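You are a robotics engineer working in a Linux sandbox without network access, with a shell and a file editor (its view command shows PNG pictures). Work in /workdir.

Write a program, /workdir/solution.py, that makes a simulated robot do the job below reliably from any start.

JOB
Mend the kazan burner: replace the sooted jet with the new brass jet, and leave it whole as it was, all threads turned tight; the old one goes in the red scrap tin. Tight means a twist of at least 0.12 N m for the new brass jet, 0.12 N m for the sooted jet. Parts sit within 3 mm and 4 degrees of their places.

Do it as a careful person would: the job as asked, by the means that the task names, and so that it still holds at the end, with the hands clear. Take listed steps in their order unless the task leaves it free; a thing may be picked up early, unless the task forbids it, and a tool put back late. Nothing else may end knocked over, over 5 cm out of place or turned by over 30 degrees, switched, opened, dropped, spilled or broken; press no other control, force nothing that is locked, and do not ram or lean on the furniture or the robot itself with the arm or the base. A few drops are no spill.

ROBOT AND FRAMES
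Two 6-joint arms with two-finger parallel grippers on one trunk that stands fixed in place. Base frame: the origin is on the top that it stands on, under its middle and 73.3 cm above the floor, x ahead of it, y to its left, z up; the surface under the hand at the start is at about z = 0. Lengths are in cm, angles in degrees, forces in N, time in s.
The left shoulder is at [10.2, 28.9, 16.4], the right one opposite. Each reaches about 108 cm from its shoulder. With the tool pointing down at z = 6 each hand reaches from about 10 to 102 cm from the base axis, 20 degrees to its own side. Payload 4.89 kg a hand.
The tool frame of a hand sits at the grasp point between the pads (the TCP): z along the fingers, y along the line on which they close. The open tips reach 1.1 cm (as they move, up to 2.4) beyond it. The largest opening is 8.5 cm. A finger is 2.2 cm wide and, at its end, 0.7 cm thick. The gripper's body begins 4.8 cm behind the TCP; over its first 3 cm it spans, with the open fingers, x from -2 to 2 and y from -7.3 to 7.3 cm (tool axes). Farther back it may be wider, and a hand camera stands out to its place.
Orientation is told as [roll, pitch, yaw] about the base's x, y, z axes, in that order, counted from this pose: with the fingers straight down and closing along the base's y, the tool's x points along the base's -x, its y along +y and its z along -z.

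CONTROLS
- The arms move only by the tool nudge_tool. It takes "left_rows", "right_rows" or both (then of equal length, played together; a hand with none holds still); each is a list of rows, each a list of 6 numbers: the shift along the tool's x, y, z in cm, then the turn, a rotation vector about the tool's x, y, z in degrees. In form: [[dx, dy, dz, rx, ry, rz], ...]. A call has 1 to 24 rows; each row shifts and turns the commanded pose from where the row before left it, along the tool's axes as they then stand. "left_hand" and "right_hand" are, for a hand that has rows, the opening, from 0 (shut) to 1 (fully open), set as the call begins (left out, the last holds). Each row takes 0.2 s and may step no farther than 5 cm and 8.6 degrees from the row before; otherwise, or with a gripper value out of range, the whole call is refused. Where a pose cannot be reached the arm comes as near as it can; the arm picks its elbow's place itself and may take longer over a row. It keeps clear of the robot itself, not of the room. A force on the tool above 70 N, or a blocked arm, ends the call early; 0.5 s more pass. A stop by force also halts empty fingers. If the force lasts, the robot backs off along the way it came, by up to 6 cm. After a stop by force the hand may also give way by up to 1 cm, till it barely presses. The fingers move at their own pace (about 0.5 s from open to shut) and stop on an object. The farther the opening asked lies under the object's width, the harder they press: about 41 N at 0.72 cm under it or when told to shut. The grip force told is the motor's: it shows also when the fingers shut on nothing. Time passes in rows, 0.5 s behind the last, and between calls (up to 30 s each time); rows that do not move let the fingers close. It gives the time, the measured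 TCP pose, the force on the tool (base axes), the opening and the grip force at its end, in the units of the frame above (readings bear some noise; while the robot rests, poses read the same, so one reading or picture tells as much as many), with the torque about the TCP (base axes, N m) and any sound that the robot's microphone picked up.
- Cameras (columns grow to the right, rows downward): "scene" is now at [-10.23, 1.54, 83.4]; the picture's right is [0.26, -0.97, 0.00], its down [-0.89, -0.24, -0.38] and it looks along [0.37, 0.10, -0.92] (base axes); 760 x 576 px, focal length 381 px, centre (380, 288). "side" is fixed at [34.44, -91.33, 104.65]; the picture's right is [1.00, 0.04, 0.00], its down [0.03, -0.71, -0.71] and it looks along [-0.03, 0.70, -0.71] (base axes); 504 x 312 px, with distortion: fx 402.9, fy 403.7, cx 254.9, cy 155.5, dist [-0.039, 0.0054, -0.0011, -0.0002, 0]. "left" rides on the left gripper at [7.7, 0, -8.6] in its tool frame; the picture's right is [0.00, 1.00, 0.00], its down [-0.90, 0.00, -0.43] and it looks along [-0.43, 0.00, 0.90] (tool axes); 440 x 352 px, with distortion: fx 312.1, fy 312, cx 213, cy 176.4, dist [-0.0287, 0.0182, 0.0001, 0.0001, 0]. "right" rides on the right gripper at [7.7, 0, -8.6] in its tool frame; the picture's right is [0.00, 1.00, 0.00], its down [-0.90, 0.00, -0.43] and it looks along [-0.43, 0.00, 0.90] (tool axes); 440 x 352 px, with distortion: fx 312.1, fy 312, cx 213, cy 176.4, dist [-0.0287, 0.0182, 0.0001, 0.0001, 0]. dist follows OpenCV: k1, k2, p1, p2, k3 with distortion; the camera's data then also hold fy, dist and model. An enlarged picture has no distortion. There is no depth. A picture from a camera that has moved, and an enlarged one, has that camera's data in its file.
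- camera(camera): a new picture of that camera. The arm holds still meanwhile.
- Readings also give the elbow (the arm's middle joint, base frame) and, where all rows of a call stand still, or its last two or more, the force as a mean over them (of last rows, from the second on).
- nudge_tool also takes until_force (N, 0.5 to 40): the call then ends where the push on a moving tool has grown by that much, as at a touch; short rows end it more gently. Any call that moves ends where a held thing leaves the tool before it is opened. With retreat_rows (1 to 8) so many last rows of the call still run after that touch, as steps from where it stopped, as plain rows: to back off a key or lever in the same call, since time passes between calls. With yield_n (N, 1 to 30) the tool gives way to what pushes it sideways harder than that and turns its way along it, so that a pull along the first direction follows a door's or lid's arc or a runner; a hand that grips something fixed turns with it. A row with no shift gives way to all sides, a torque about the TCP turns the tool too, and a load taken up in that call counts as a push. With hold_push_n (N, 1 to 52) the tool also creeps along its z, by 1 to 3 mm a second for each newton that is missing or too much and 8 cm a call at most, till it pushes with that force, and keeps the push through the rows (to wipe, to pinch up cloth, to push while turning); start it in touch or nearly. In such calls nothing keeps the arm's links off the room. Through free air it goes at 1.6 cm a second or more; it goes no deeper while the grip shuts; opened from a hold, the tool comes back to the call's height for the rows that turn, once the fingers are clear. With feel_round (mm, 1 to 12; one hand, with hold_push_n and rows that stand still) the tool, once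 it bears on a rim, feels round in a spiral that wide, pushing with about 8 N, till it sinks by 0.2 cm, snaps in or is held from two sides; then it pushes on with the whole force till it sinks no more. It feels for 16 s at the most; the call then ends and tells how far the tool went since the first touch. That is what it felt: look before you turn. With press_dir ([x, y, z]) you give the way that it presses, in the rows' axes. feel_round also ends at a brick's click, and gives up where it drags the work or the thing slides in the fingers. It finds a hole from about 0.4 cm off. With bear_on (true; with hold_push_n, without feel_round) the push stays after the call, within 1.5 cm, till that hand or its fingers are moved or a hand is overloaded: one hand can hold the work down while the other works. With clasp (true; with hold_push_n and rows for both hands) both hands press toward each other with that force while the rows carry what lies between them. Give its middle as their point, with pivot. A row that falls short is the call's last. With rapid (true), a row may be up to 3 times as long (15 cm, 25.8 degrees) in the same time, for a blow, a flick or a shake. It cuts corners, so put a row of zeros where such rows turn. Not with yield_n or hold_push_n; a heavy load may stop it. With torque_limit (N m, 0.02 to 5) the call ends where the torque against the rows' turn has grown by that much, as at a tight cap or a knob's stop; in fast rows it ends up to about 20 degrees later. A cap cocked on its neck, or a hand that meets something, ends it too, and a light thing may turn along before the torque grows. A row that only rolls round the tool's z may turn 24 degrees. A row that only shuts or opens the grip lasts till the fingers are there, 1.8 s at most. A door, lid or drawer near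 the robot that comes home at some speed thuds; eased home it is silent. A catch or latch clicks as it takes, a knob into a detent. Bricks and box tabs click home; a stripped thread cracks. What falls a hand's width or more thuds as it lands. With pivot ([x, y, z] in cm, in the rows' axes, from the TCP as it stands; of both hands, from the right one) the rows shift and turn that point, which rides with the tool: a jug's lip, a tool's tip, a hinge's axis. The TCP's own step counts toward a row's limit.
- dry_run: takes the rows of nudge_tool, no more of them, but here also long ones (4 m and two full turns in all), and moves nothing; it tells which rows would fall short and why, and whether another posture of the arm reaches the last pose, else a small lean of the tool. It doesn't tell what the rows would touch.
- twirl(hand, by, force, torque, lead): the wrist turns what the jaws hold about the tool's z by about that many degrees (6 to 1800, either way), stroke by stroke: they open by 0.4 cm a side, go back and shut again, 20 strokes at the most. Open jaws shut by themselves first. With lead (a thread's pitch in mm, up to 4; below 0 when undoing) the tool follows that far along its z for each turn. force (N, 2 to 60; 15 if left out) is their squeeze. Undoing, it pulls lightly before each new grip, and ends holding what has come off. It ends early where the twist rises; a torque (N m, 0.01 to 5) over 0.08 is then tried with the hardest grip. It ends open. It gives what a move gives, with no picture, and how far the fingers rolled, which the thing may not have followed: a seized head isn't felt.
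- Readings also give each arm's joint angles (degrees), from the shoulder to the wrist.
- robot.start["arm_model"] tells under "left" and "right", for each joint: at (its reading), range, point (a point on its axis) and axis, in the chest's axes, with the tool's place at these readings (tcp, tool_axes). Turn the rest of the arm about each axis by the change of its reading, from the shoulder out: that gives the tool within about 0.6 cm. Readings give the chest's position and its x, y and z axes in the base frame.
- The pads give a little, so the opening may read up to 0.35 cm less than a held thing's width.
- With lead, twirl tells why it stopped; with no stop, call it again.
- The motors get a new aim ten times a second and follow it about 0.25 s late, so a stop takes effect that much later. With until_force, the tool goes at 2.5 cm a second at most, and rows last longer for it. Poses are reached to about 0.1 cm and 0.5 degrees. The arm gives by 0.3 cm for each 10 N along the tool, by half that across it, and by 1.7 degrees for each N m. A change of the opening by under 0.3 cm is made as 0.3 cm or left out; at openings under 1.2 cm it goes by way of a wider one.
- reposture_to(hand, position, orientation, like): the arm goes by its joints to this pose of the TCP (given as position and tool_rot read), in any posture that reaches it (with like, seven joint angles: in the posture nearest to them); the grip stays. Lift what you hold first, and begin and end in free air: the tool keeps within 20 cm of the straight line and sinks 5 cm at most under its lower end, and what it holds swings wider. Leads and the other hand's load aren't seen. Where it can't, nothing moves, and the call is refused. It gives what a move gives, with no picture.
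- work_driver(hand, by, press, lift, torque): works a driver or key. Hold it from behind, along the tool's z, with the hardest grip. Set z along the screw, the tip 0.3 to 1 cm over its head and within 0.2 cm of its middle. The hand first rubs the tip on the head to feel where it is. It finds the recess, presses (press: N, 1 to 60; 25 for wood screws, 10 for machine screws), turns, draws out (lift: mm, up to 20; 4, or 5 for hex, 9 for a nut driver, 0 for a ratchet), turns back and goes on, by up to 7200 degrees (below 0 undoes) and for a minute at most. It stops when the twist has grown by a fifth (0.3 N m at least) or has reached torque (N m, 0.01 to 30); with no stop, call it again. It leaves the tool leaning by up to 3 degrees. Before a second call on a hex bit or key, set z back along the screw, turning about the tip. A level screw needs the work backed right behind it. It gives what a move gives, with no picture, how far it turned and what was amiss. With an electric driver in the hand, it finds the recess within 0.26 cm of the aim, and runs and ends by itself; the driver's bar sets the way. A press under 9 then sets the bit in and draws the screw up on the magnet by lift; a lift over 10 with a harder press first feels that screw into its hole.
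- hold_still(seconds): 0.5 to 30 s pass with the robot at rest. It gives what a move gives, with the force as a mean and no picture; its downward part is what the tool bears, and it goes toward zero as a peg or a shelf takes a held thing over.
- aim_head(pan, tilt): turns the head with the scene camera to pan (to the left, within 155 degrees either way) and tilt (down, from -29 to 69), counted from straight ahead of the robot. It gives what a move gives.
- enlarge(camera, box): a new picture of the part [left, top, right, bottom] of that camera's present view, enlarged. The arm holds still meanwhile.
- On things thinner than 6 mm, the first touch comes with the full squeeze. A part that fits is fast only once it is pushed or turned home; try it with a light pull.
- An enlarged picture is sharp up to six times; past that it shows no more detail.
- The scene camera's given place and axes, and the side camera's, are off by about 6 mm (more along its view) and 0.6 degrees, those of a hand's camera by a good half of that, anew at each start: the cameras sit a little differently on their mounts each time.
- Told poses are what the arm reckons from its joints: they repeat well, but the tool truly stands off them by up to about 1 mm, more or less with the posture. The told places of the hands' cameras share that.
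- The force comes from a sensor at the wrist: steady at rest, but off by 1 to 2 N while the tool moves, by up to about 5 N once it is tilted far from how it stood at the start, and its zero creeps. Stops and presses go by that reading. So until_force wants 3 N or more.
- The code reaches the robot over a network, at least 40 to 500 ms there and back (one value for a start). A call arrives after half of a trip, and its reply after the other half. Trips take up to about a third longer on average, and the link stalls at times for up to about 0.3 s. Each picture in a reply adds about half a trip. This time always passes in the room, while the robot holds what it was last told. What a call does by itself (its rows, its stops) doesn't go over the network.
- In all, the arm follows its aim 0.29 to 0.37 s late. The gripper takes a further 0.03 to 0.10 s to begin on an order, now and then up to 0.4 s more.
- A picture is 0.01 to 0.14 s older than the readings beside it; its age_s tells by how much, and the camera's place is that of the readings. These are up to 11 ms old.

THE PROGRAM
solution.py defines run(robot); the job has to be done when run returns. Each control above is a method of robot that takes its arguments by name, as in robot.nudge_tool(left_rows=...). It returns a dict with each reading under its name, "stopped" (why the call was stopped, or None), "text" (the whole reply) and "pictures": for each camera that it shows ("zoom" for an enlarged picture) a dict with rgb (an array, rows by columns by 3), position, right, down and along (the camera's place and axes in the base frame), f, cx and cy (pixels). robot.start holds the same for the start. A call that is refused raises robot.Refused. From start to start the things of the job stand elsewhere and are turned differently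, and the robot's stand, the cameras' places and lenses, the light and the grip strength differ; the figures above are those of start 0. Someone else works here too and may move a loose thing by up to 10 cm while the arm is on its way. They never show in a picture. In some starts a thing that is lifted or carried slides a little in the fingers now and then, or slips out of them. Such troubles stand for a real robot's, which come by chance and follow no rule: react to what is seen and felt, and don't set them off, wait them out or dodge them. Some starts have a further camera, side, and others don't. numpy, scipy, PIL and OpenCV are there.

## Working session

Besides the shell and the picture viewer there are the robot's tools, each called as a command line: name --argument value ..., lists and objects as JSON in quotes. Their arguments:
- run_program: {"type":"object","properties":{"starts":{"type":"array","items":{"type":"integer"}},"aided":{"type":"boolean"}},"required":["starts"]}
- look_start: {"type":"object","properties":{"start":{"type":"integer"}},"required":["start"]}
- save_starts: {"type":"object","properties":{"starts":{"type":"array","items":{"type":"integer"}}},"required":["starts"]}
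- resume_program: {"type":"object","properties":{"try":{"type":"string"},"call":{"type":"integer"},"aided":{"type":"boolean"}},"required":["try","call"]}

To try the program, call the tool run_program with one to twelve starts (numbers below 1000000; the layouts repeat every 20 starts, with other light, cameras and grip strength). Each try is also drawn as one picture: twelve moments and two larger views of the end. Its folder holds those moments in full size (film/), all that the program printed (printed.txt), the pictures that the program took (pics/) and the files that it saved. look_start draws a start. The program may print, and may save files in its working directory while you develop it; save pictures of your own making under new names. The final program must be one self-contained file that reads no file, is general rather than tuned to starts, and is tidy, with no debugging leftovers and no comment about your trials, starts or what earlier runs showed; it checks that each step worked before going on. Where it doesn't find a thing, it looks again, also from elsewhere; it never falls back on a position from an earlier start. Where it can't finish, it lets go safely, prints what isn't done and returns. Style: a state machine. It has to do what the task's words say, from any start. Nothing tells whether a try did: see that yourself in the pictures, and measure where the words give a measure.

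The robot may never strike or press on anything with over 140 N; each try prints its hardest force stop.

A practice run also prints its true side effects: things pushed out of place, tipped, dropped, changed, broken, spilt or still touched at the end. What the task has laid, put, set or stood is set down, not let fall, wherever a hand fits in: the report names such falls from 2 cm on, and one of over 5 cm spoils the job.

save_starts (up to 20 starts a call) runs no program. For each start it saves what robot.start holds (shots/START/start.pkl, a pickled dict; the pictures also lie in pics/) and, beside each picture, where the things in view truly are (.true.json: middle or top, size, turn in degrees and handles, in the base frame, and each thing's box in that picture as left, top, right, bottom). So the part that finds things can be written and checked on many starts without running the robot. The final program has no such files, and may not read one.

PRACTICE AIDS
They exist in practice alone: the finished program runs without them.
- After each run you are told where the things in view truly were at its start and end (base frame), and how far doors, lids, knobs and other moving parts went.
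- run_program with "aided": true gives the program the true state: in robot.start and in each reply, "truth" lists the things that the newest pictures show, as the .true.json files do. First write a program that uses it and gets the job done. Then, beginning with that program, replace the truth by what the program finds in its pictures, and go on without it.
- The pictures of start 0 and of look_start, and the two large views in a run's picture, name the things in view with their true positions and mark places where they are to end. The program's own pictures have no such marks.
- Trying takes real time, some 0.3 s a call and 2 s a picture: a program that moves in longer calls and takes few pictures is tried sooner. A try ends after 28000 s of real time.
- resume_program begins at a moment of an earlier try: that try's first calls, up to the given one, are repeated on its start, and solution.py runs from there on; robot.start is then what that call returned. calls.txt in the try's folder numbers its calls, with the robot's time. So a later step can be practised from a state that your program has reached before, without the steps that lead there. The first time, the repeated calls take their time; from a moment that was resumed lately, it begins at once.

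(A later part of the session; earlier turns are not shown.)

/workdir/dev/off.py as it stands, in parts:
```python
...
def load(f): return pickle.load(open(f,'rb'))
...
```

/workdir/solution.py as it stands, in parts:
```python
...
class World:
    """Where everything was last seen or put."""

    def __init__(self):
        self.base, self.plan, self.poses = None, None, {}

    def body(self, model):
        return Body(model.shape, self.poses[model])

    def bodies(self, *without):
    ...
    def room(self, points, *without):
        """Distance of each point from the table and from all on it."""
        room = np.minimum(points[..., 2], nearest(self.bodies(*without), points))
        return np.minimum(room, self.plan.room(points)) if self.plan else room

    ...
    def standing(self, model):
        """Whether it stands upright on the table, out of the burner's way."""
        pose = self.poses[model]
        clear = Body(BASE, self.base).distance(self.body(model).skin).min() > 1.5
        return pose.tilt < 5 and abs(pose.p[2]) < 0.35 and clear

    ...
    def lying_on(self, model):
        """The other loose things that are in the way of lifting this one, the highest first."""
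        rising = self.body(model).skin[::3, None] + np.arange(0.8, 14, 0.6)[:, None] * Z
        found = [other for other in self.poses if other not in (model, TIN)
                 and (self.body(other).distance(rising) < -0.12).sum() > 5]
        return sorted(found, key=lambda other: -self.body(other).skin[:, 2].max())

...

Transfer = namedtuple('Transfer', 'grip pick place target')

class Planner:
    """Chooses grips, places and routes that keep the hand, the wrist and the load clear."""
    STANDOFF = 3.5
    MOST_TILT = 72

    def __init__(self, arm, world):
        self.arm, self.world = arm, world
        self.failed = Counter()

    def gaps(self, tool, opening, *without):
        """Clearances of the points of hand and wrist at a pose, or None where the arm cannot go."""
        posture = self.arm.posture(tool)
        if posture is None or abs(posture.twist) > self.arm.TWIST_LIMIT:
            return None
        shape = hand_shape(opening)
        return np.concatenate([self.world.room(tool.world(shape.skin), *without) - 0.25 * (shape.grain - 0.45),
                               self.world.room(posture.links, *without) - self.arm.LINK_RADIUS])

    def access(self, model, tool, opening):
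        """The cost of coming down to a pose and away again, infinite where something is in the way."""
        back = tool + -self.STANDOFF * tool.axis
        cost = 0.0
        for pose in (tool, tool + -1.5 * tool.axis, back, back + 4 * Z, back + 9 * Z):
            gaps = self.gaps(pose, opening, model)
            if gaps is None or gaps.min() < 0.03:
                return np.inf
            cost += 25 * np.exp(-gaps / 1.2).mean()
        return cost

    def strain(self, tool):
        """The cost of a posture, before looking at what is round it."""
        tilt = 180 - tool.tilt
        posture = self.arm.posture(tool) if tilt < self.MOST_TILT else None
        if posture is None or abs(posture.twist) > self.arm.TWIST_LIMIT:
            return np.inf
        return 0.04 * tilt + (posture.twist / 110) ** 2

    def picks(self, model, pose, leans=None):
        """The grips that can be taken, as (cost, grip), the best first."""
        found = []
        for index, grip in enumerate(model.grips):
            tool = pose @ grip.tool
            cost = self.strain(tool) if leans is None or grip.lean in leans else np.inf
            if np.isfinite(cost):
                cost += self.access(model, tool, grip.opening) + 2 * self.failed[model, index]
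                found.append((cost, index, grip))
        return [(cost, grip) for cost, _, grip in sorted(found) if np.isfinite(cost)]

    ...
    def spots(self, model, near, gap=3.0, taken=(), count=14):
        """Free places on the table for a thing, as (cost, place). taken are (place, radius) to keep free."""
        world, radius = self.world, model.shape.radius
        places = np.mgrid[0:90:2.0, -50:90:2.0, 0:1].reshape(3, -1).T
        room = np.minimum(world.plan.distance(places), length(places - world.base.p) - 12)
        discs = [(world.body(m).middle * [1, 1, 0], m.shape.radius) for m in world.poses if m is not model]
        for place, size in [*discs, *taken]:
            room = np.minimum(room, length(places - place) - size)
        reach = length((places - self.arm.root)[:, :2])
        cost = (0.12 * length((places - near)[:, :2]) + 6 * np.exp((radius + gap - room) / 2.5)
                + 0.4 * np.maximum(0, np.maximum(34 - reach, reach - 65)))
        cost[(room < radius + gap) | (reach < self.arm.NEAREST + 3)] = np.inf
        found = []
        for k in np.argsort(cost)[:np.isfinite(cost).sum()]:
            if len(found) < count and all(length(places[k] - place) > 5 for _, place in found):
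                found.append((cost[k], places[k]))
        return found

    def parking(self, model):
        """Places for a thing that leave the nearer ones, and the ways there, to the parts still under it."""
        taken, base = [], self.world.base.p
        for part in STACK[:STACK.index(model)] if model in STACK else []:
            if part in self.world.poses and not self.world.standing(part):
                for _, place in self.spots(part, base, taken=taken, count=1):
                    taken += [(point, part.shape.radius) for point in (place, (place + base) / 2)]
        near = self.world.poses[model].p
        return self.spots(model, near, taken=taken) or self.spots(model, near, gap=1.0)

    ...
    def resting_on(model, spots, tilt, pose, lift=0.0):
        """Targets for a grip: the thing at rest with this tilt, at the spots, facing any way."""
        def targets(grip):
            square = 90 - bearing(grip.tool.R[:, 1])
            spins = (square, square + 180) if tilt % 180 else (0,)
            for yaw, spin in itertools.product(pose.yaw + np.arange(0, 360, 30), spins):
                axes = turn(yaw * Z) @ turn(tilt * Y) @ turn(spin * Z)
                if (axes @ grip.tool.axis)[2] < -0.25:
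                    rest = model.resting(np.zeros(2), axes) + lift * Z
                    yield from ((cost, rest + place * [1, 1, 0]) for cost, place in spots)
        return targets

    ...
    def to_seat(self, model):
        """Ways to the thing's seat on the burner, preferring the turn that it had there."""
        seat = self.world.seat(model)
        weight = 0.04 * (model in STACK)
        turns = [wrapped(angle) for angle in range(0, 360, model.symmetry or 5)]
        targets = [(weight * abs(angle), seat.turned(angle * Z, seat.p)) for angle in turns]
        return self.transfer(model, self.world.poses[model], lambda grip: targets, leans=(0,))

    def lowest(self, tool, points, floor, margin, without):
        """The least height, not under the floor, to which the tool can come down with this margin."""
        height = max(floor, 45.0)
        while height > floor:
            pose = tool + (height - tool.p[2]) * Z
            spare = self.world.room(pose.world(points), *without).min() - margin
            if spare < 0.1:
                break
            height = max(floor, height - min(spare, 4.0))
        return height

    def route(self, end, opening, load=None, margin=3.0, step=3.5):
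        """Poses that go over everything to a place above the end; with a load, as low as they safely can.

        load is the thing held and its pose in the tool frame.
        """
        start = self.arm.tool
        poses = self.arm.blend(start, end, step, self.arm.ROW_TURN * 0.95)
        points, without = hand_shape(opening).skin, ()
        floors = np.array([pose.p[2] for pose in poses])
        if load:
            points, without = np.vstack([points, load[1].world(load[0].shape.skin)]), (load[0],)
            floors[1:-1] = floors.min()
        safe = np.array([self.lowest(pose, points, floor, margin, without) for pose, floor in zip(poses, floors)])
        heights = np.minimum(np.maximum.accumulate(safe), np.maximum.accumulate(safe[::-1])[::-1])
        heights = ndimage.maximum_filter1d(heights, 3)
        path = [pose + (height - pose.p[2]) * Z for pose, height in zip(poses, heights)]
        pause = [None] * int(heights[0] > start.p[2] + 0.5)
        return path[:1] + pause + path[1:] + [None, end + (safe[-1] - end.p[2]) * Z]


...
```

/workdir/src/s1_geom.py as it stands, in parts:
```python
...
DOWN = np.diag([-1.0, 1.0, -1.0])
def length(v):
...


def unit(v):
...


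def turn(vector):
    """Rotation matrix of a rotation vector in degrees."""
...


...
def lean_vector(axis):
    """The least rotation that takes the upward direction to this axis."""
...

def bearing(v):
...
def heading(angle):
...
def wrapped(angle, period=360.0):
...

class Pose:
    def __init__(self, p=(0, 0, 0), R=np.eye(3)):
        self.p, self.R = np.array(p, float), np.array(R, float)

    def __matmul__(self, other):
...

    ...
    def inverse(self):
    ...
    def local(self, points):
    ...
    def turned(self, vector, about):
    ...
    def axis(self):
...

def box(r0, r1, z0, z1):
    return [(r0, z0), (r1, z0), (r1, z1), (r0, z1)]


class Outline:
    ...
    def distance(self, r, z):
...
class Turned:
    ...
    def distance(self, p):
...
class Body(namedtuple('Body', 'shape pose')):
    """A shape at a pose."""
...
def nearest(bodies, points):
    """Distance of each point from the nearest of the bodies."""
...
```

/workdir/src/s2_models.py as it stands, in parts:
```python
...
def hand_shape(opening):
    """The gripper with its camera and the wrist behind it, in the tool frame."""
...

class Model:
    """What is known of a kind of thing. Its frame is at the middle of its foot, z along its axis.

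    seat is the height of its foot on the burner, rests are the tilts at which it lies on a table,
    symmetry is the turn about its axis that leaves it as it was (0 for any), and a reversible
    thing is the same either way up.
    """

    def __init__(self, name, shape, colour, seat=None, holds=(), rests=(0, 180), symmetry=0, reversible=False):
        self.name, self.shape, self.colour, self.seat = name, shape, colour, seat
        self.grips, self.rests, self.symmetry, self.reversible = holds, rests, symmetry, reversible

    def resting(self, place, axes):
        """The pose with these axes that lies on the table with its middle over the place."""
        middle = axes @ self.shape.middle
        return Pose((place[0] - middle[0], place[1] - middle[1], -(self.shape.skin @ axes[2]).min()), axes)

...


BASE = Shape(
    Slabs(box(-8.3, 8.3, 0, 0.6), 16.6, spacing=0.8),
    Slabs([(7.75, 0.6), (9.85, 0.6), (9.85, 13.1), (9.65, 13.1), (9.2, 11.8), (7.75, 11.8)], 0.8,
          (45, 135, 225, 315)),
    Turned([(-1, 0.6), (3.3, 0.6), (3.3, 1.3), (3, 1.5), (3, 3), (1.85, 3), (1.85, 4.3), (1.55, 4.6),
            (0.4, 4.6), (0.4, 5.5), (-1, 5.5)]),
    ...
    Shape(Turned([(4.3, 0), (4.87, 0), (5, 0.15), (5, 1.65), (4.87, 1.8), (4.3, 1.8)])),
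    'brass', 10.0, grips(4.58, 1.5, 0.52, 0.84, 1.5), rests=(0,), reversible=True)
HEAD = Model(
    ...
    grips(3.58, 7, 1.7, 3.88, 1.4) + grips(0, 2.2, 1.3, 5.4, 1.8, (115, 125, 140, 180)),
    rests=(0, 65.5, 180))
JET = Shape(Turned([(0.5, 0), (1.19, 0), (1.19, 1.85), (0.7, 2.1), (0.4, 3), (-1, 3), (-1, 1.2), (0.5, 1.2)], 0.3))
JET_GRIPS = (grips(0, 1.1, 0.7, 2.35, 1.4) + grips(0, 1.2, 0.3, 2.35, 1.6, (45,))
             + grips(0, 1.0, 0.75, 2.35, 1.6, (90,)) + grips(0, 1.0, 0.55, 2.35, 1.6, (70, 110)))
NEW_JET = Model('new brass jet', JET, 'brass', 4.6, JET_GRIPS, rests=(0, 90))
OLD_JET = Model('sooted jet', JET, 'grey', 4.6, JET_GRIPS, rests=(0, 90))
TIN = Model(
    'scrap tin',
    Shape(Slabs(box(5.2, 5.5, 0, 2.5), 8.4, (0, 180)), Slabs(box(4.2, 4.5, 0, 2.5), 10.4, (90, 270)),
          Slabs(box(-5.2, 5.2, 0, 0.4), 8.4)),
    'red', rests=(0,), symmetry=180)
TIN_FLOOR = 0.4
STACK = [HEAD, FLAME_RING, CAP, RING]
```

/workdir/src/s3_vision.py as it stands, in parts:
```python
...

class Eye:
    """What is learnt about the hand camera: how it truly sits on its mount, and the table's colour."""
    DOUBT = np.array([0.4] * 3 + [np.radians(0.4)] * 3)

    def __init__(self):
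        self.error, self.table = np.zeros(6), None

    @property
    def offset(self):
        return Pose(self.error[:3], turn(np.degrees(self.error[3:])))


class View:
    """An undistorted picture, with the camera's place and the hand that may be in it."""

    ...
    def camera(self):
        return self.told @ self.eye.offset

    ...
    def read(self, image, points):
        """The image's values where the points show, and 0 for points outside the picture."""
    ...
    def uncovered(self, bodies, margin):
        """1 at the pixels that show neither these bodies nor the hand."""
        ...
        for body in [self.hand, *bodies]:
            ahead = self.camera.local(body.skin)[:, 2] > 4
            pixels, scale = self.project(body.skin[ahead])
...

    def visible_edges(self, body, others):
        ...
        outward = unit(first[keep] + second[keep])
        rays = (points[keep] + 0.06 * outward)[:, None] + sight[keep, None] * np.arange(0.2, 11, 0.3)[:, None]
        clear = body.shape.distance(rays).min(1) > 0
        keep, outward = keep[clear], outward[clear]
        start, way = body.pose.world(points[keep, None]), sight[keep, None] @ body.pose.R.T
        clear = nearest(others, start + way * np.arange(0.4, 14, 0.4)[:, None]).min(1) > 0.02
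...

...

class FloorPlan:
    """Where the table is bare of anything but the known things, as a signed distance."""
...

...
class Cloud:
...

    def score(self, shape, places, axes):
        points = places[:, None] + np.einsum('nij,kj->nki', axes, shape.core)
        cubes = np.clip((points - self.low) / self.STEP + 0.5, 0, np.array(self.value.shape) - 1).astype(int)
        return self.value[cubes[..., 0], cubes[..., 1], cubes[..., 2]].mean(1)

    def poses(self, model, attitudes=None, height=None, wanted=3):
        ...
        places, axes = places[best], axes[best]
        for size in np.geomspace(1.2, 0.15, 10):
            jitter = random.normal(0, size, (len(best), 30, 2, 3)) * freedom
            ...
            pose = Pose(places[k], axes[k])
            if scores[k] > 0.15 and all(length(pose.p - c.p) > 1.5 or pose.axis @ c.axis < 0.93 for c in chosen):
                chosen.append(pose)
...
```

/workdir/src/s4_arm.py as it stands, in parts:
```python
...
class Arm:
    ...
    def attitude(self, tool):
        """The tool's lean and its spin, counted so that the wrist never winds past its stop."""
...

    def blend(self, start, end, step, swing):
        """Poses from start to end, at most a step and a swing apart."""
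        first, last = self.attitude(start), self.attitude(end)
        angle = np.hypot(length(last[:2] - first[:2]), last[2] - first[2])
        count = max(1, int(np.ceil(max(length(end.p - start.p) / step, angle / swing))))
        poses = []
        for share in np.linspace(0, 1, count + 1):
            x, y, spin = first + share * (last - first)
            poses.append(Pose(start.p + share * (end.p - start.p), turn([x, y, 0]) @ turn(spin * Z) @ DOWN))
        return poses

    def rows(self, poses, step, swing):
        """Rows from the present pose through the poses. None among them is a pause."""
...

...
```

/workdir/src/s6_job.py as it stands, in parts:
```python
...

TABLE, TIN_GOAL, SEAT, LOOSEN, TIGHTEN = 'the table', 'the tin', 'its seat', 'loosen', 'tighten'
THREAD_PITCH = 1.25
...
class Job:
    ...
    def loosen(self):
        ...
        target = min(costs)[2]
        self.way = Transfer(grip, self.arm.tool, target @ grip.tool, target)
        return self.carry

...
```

View /workdir/tmp/a.png

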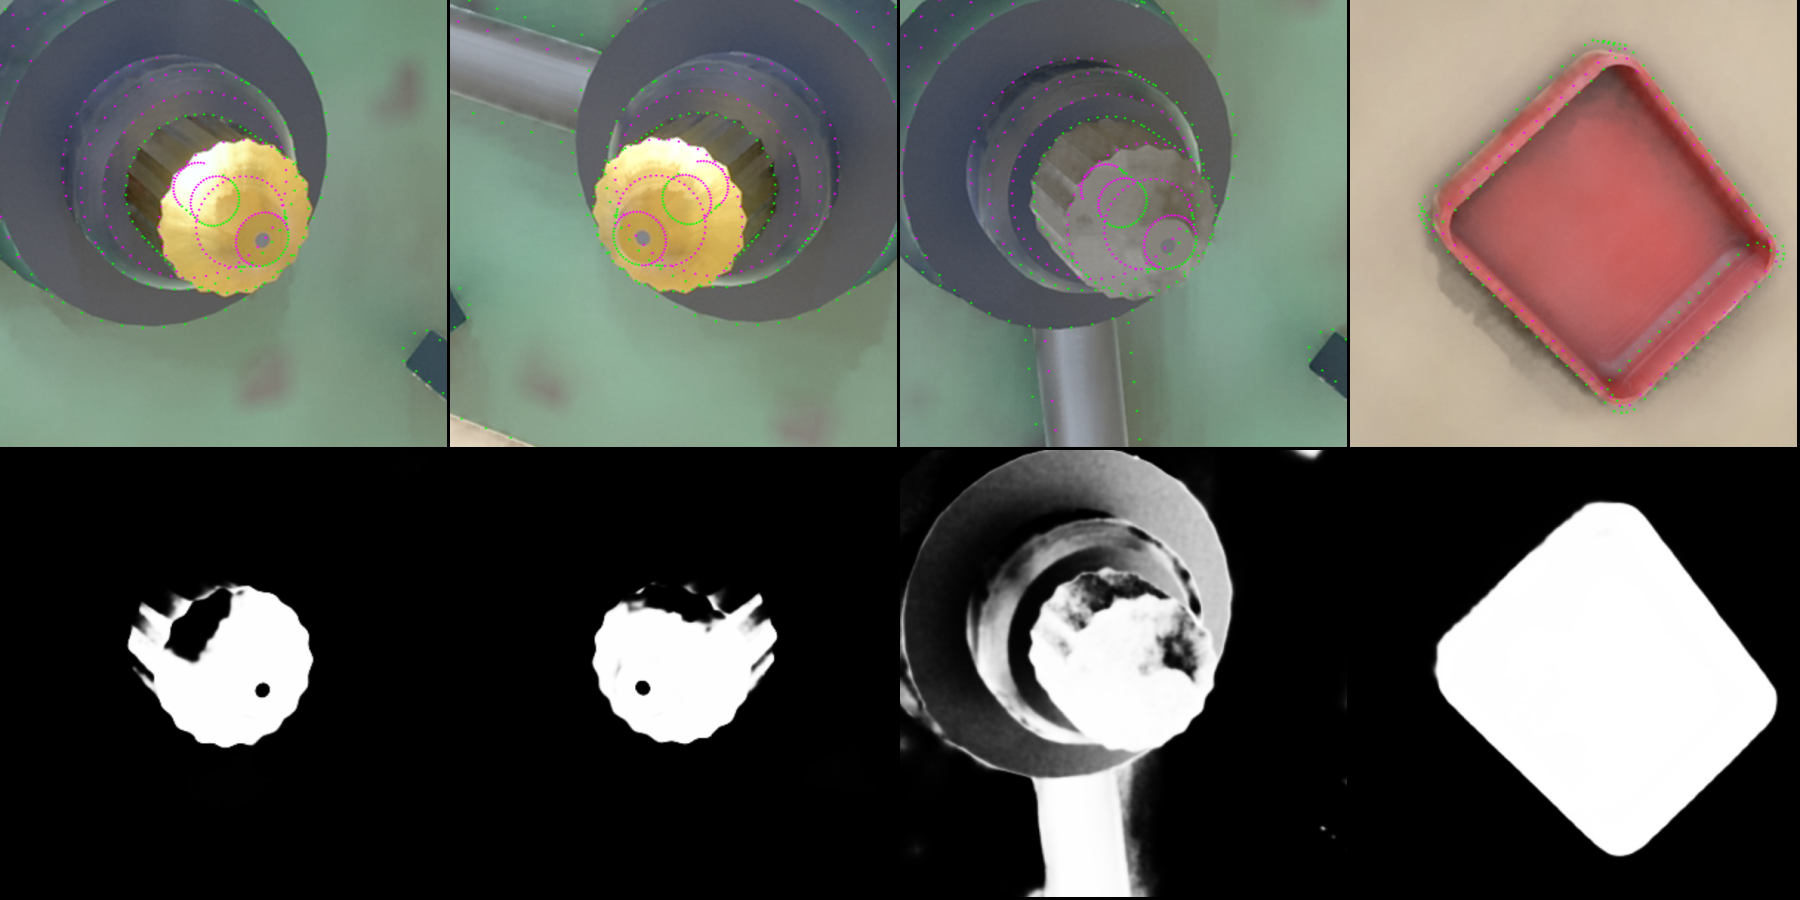

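```bash
cd /workdir && cat > dev/sub.py <<'EOF'
def sub(f,a,b,n=1):
    f='/workdir/src/'+[x for x in __import__('os').listdir('/workdir/src') if x.startswith('s%d'%f)][0] if isinstance(f,int) else f
    s=open(f).read(); assert s.count(a)>=1,(f,a); assert n==0 or s.count(a)==1,('many',f,a); open(f,'w').write(s.replace(a,b))
def between(f,a,b,new):
    f='/workdir/src/'+[x for x in __import__('os').listdir('/workdir/src') if x.startswith('s%d'%f)][0] if isinstance(f,int) else f
    s=open(f).read(); assert s.count(a)==1,(f,a,s.count(a)); i=s.index(a); j=s.index(b,i+1) if b else len(s); open(f,'w').write(s[:i]+new+s[j:])
EOF
python3 - <<'EOF'
exec(open('/workdir/dev/sub.py').read())
sub(2,"(0.7, 2.1), (0.4, 3), (-1, 3), (-1, 1.2), (0.5, 1.2)], 0.3))","(0.7, 2.1), (0.4, 3), (0.12, 3), (0.12, 2.5),\n                    (-1, 2.5), (-1, 1.2), (0.5, 1.2)], 0.3))")
# ---- vision
between(3,'class Eye:','class View:','''class Eye:
    """What is learnt about the hand camera: the error of its mount, the shift between what it sees
    and what the fingers feel, and the table's colour."""
    DOUBT = np.array([0.4] * 3 + [np.radians(0.4)] * 3)

    def __init__(self):
        self.error, self.shift, self.table = np.zeros(6), np.zeros(3), None

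    def corrected(self, told):
        return told @ Pose(self.error[:3], turn(np.degrees(self.error[3:]))) + self.shift


''')
sub(3,"return self.told @ self.eye.offset","return self.eye.corrected(self.told)")
sub(3,"ahead = self.camera.local(body.skin)[:, 2] > 4","ahead = self.camera.local(body.skin)[:, 2] > 7")
between(3,"        rays = (points[keep] + 0.06","        start, way =",'''        lines = (points[keep] + 0.08 * outward)[:, None] + sight[keep, None] * np.arange(-10.6, 11, 0.3)[:, None]
        behind, before = (half.min(1) > 0 for half in np.split(body.shape.distance(lines), 2, axis=1))
        keep, outward, contour = keep[before], outward[before], (behind & (a != b)[keep])[before]
''')
sub(3,'''        keep, outward = keep[clear], outward[clear]
        return points[keep], tangents[keep], outward, (a != b)[keep]''','''        return points[keep][clear], tangents[keep][clear], outward[clear], contour[clear]''')
between(3,'class FloorPlan:','    def score(self','''class FreeSpace:
    """The space over the table that was seen to hold nothing but the known things, in cubes of 1 cm."""
    LOW, HIGH = np.array([-10, -70, 0]), np.array([100, 100, 29])

    def __init__(self, views, bodies):
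        cubes = lattice(self.LOW, self.HIGH, 1)
        clear = np.any([view.read(view.share['table'] * view.uncovered([], 0.1), cubes) > 0.5 for view in views], 0)
        floor = ndimage.binary_opening(clear[:, :, 0], np.ones((3, 3))) | (nearest(bodies, cubes[:, :, 0]) < 2)
        patches = ndimage.label(floor)[0]
        floor = patches == np.bincount(patches[floor]).argmax()
        holes = ndimage.label(~floor)[0]
        floor |= np.bincount(holes.ravel())[holes] < 50
        self.floor = ndimage.distance_transform_edt(floor) - ndimage.distance_transform_edt(~floor)
        self.space = ndimage.distance_transform_edt(clear | floor[:, :, None]) - 0.5
        self.walls = cubes[floor, 0].max(0)[:2]

    def index(self, points):
        return tuple(np.moveaxis(np.clip(points - self.LOW + 0.5, 0, self.HIGH - self.LOW - 1).astype(int), -1, 0))

    def bare(self, points):
        """How far places lie within the bare table, below 0 outside it."""
        return self.floor[self.index(points)[:2]]

    def room(self, points):
        """Distance from what else stands on the table, and from the walls that may rise behind it."""
        clutter = np.maximum(self.space[self.index(points)], points[..., 2] - self.HIGH[2])
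        return np.minimum(clutter, (self.walls - points[..., :2]).min(-1))


class Cloud:
    """How strongly the pictures say that a colour fills each small cube of a box of space."""

    def __init__(self, colour, views, bodies, free, low, high):
        self.low, self.step = np.array(low, float), min(0.5, (high[0] - low[0]) / 40)
        cubes = lattice(low, high, self.step)
        total, count = 0.0, 0.0
        for view in views:
            usable = view.uncovered(bodies, 0.15)
            if free is not None:
                rays = view.rays(np.mgrid[:view.size[1], :view.size[0]][::-1].reshape(2, -1).T)
                ground = view.camera.p - rays * (view.camera.p[2] / np.minimum(rays[:, 2:], -0.01))
                usable = usable * (free.bare(ground).reshape(usable.shape) > 0)
            vote = np.where(usable, 2 * view.share[colour] - 1, -view.share['table'])
            total, count = total + view.read(vote, cubes), count + view.read(usable, cubes)
        self.value = total / np.maximum(count, np.clip(0.6 * len(views), 1.5, 2.5))
        likely = self.value > 0
        self.value[likely] -= 2 * (nearest(bodies, cubes[likely]) < -0.1)
        self.value[cubes[..., 2] < 0] = -1
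        self.seeds = cubes[self.value > max(0.2, 0.6 * self.value.max())]

''')
sub(3,"(points - self.low) / self.STEP + 0.5","(points - self.low) / self.step + 0.5")
sub(3,"for size in np.geomspace(1.2, 0.15, 10):","for size in np.geomspace(2.4, 0.3, 10) * self.step:")
sub(3,"length(pose.p - c.p) > 1.5 or","length(pose.p - c.p) > 3 * self.step or")
sub(1,'''def box(r0''','''def lattice(low, high, step):
    return np.moveaxis(np.mgrid[tuple(slice(a, b, float(step)) for a, b in zip(low, high))], 0, -1)


def box(r0''')
# ---- arm
between(4,'    def blend(self','    def rows(self','''    def blend(self, start, end, step, swing):
        """Poses on an arc round the shoulder from start to end, about a step and a swing apart at most."""
        first, last = (np.array([bearing(pose.p - self.root), length((pose.p - self.root)[:2]), pose.p[2],
                                 *self.attitude(pose)]) for pose in (start, end))
        change = last - first
        way = length(change[:3] * [np.radians(max(first[1], last[1])), 1, 1])
        count = max(1, int(np.ceil(max(way / step, length(change[3:]) / swing))))
        return [Pose(self.root * [1, 1, 0] + away * heading(angle) + height * Z,
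                     turn([x, y, 0]) @ turn(spin * Z) @ DOWN)
                for angle, away, height, x, y, spin in np.linspace(first, last, count + 1)]

''')
EOF
cat > src/s5_plan.py <<'EOF'

# ------------------------------------------------------------------------------------ planning

TABLE, IN_TIN, SEAT, LOOSEN, TIGHTEN = 'the table', 'the tin', 'its seat', 'loosen', 'tighten'


class World:
    """Where everything was last seen or put."""

    def __init__(self):
        self.base, self.free, self.poses = None, None, {}

    def body(self, model):
        return Body(model.shape, self.poses[model])

    def bodies(self, *without):
        loose = [self.body(model) for model in self.poses if model not in without]
        return loose + ([Body(BASE, self.base)] if self.base else [])

    def room(self, points, *without):
        """Distance of each point from the table and from all on it."""
        room = np.minimum(points[..., 2], nearest(self.bodies(*without), points))
        return np.minimum(room, self.free.room(points)) if self.free else room

    def oddness(self, model, pose):
        """How far a pose is from bearing on something without sinking into it."""
        skin = pose.world(model.shape.skin)
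        return abs(np.minimum(skin[:, 2], nearest(self.bodies(model), skin)).min())

    def seat(self, model):
        return self.base + model.seat * Z

    def rests(self, model, pose):
        """The poses of rest on the table, in the tin and on the burner that lie very near to a pose."""
        middle, found = pose.world(model.shape.middle), []
        floor = TIN_FLOOR if self.over_tin(model, middle) else 0
        for tilt, height in [*((tilt, floor) for tilt in model.rests), (0, model.seat or 0)]:
            axes = turn(unit(lean_vector(pose.axis)) * (tilt - pose.tilt)) @ pose.R
            rest = model.resting(middle, axes) + height * Z
            if (abs((middle - rest.world(model.shape.middle))[2]) < model.play
                    and np.radians(abs(tilt - pose.tilt)) * model.shape.radius < model.play):
                found.append(rest)
        return found

    def seated(self, model):
        pose = self.poses[model]
        off = pose.world(model.shape.middle) - self.seat(model).world(model.shape.middle)
        twist = wrapped(pose.yaw - self.base.yaw, model.symmetry) if model.symmetry else 0
        return length(off[:2]) < 0.24 and abs(off[2]) < 0.1 and pose.tilt < 1 and abs(twist) < 2.8

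    def on_stud(self, jet):
        pose = self.poses.get(jet)
        return pose is not None and length((pose.p - self.seat(jet).p) / [0.4, 0.4, 1.0]) < 1 and pose.tilt < 15

    def standing(self, model):
        """Whether it stands upright on the table, out of the burner's way."""
        pose = self.poses[model]
        clear = Body(BASE, self.base).distance(self.body(model).skin).min() > 1.5
        return pose.tilt < 5 and abs(pose.p[2]) < 0.35 and clear

    def over_tin(self, model, point):
        return model is not TIN and TIN in self.poses and (np.abs(self.poses[TIN].local(point)) < [4.6, 3.6, 2.6]).all()

    def in_tin(self, model):
        return model in self.poses and self.over_tin(model, self.body(model).middle)

    def lying_on(self, model):
        """The other loose things that are in the way of lifting this one, the highest first."""
        rising = self.body(model).skin[::3, None] + np.arange(0.8, 14, 0.6)[:, None] * Z
        found = [other for other in self.poses if other not in (model, TIN)
                 and (self.body(other).distance(rising) < -0.12).sum() > 5]
        return sorted(found, key=lambda other: -self.body(other).skin[:, 2].max())

    def near(self, place, gap):
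        """The things that can be seen from above and lie within a gap of a place."""
        return [model for model in self.poses if not self.lying_on(model)
                and length((self.body(model).middle - place)[:2]) < gap + model.shape.radius]


Transfer = namedtuple('Transfer', 'grip pick place target')


class Planner:
    """Chooses grips, places and routes that keep the hand, the wrist and the load clear."""
    STANDOFF = 3.5
    MOST_TILT = 72

    def __init__(self, arm, world):
        self.arm, self.world = arm, world
        self.failed, self.blocked = Counter(), []

    def gaps(self, tool, opening, *without):
        """Clearances of the points of hand and wrist at a pose, or None where the arm cannot go."""
        posture = self.arm.posture(tool)
        if posture is None or abs(posture.twist) > self.arm.TWIST_LIMIT:
            return None
        shape = hand_shape(opening)
        return np.concatenate([self.world.room(tool.world(shape.skin), *without) - 0.25 * (shape.grain - 0.45),
                               self.world.room(posture.links, *without) - self.arm.LINK_RADIUS])

    def access(self, model, tool, opening):
        """The cost of coming down to a pose and away again, infinite where something is in the way."""
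        back = tool + -self.STANDOFF * tool.axis
        cost = 0.0
        for pose in (tool, tool + -1.5 * tool.axis, back, back + 4 * Z, back + 9 * Z):
            gaps = self.gaps(pose, opening, model)
            if gaps is None or gaps.min() < 0.03:
                return np.inf
            cost += 25 * np.exp(-gaps / 1.2).mean()
        return cost

    def strain(self, tool):
        """The cost of a posture, before looking at what is round it."""
        tilt = 180 - tool.tilt
        posture = self.arm.posture(tool) if tilt < self.MOST_TILT else None
        if posture is None or abs(posture.twist) > self.arm.TWIST_LIMIT:
            return np.inf
        return 0.04 * tilt + (posture.twist / 110) ** 2

    def picks(self, model, pose, straight=False):
        """The grips that can be taken, as (cost, grip), the best first."""
        found = []
        for grip in model.grips:
            tool = pose @ grip.tool
            cost = np.inf if straight and grip.lean else self.strain(tool)
            if np.isfinite(cost):
                found.append((cost + self.access(model, tool, grip.opening) + 2 * self.failed[grip], grip))
        return cheapest(found)

    def transfers(self, model, pose, picks, targets, accept=None):
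        """Ways to take a thing from a pose to a target, the best first. targets(grip) gives (cost, pose)."""
        options = []
        for cost, grip in picks:
            pick = pose @ grip.tool
            start = self.arm.attitude(pick)
            for extra, target in targets(grip):
                place = target @ grip.tool
                extra += self.strain(place)
                if np.isfinite(extra):
                    extra += 0.02 * length(self.arm.attitude(place) - start)
                    options.append((cost + extra, Transfer(grip, pick, place, target)))
        found = []
        for cost, way in cheapest(options)[:400]:
            if len(found) >= 12 and cost + 1 > cheapest(found)[0][0]:
                break
            cost += self.access(model, way.place, way.grip.opening)
            if np.isfinite(cost) and (accept is None or accept(way)):
                found.append((cost, way))
        return [way for _, way in cheapest(found)]

    def spots(self, model, near, gap=3.0, taken=(), count=14):
        """Free places on the table for a thing, as (cost, place). taken are (place, radius) to keep free."""
        world, radius = self.world, model.shape.radius
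        places = lattice((0, -50, 0), (90, 90, 1), 2).reshape(-1, 3)
        room = np.minimum(world.free.bare(places), length(places - world.base.p) - 12)
        discs = [(world.body(m).middle * [1, 1, 0], m.shape.radius) for m in world.poses if m is not model]
        for place, size in [*discs, *taken, *self.blocked]:
            room = np.minimum(room, length(places - place) - size)
        reach = length((places - self.arm.root)[:, :2])
        cost = (0.12 * length((places - near)[:, :2]) + 7 * np.exp((radius + gap - room) / 3.5)
                + 0.4 * np.maximum(0, np.maximum(36 - reach, reach - 65)))
        cost[(room < radius + gap) | (reach < self.arm.NEAREST + 3)] = np.inf
        found = []
        for value, place in cheapest(zip(cost, places)):
            if len(found) < count and all(length(place - other) > 5 for _, other in found):
                found.append((value, place))
        return found

    def parking(self, model, near):
        """Places for a thing that leave the nearer ones, and the ways there, to the parts still under it."""
        taken, base = [], self.world.base.p
        for part in STACK[:STACK.index(model)] if model in STACK else []:
            if part in self.world.poses and not self.world.standing(part):
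                for _, place in self.spots(part, base, taken=taken, count=1):
                    taken += [(point, part.shape.radius) for point in (place, (place + base) / 2)]
        return self.spots(model, near, taken=taken) or self.spots(model, near, gap=1.0)

    @staticmethod
    def resting_on(model, spots, tilt, pose, lift=0.0):
        """Targets for a grip: the thing at rest with this tilt, at the spots, facing any way."""
        def targets(grip):
            square = 90 - bearing(grip.tool.R[:, 1])
            spins = (square, square + 180) if tilt % 180 else (0,)
            for yaw, spin in itertools.product(pose.yaw + np.arange(0, 360, 30), spins):
                axes = turn(yaw * Z) @ turn(tilt * Y) @ turn(spin * Z)
                if (axes @ grip.tool.axis)[2] < -0.25:
                    rest = model.resting(np.zeros(2), axes) + lift * Z
                    yield from ((cost, rest + place * [1, 1, 0]) for cost, place in spots)
        return targets

    def to_table(self, model, pose, picks):
        """Ways to stand a thing upright on the table, or else to turn it half of the way there."""
        upright = [pick for pick in picks if pick[1].lean < self.MOST_TILT]
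        ways = self.transfers(model, pose, upright[:10], self.resting_on(model, self.parking(model, pose.p), 0, pose))
        if ways or not model.halfway:
            return ways

        @functools.lru_cache(maxsize=None)
        def can_be_raised(x, y, facing):
            laid = model.resting((x, y), turn(facing * Z) @ turn(model.halfway * Y))
            return any(grip.lean < self.MOST_TILT for _, grip in self.picks(model, laid))

        def useful(way):
            x, y, _ = np.round(way.target.world(model.shape.middle))
            return model.halfway not in model.rests or can_be_raised(x, y, round(bearing(way.target.axis)))

        spots = self.spots(model, pose.p, gap=6.0) or self.spots(model, pose.p)
        return self.transfers(model, pose, picks[:30], self.resting_on(model, spots, model.halfway, pose), useful)

    def to_tin(self, model, pose, picks):
        spots = [(0, self.world.poses[TIN].p)]
        tilt = min(model.rests, key=lambda rest: abs(rest - pose.tilt))
        return self.transfers(model, pose, picks[:10], self.resting_on(model, spots, tilt, pose, TIN_FLOOR))

    def to_seat(self, model, pose, picks):
        """Ways to the thing's seat on the burner, preferring the turn that it had there."""
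        seat = self.world.seat(model)
        weight = 0.04 * (model in STACK)
        turns = [wrapped(angle) for angle in range(0, 360, model.symmetry or 5)]
        targets = [(weight * abs(angle), seat.turned(angle * Z, seat.p)) for angle in turns]
        return self.transfers(model, pose, picks[:16], lambda grip: targets)

    def ways(self, model, goal, grip=None):
        """Ways to take a thing to a goal, with any grip or with the one that holds it."""
        pose = self.arm.tool @ grip.tool.inverse() if grip else self.world.poses[model]
        picks = [(0, grip)] if grip else self.picks(model, pose, straight=goal == SEAT)
        return {TABLE: self.to_table, IN_TIN: self.to_tin, SEAT: self.to_seat}[goal](model, pose, picks)

    def lowest(self, tool, points, floor, margin, without):
        """The least height, not under the floor, to which the tool can come down with this margin."""
        height = max(floor, 45.0)
        while height > floor:
            pose = tool + (height - tool.p[2]) * Z
            spare = self.world.room(pose.world(points), *without).min() - margin
            if spare < 0.1:
                break
            height = max(floor, height - min(spare, 4.0))
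        return height

    def route(self, end, opening, load=None, margin=3.0, step=3.5):
        """Poses that go over everything to a place above the end; with a load, as low as they safely can.

        load is the thing held and its grip.
        """
        start = self.arm.tool
        poses = self.arm.blend(start, end, step, self.arm.ROW_TURN * 0.95)
        points, without = hand_shape(opening).skin, ()
        floors = np.array([pose.p[2] for pose in poses])
        if load:
            points, without = np.vstack([points, load[1].tool.local(load[0].shape.skin)]), (load[0],)
            floors[1:-1] = floors.min()
        safe = np.array([self.lowest(pose, points, floor, margin, without) for pose, floor in zip(poses, floors)])
        heights = np.minimum(np.maximum.accumulate(safe), np.maximum.accumulate(safe[::-1])[::-1])
        heights = ndimage.maximum_filter1d(heights, 3)
        path = [pose + (height - pose.p[2]) * Z for pose, height in zip(poses, heights)]
        pause = [None] * int(heights[0] > start.p[2] + 0.5)
        return path[:1] + pause + path[1:] + [None, end + (safe[-1] - end.p[2]) * Z]
EOF
python3 - <<'EOF'
exec(open('/workdir/dev/sub.py').read())
sub(1,'''class Pose:''','''def cheapest(options):
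    """Pairs of cost and option by rising cost, without those that cannot be had."""
    return sorted((pair for pair in options if np.isfinite(pair[0])), key=lambda pair: pair[0])


class Pose:''')
between(2,'class Model:','    def resting(','''class Model:
    """What is known of a kind of thing. Its frame is at the middle of its foot, z along its axis.

    seat is the height of its foot on the burner. rests are the tilts at which it lies on a table, and
    halfway is the tilt at which it is laid down when it cannot be set upright in one go. symmetry is
    the turn about its axis that leaves it as it was (0 for any), and a reversible thing is the same
    either way up. play is how far a fitted pose may be from a pose of rest and still be taken for it.
    """

    def __init__(self, name, shape, colour, seat=None, holds=(), rests=(0, 180), halfway=None, symmetry=0,
                 reversible=False, play=0.26):
        self.name, self.shape, self.colour, self.seat, self.grips = name, shape, colour, seat, holds
        self.rests, self.halfway, self.symmetry, self.reversible, self.play = rests, halfway, symmetry, reversible, play

''')
sub(2,"rests=(0, 65.5, 180))","rests=(0, 65.5, 180), halfway=65.5)")
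sub(2,"JET_GRIPS, rests=(0, 90))","JET_GRIPS, rests=(0, 90), halfway=90, play=0.33)",0)
sub(2,"'red', rests=(0,), symmetry=180)","'red', rests=(0,), symmetry=180, play=1.0)")
sub(2,"rests=(0,), reversible=True)","rests=(0, 90), reversible=True)")
EOF
```

```text
(no output)
```

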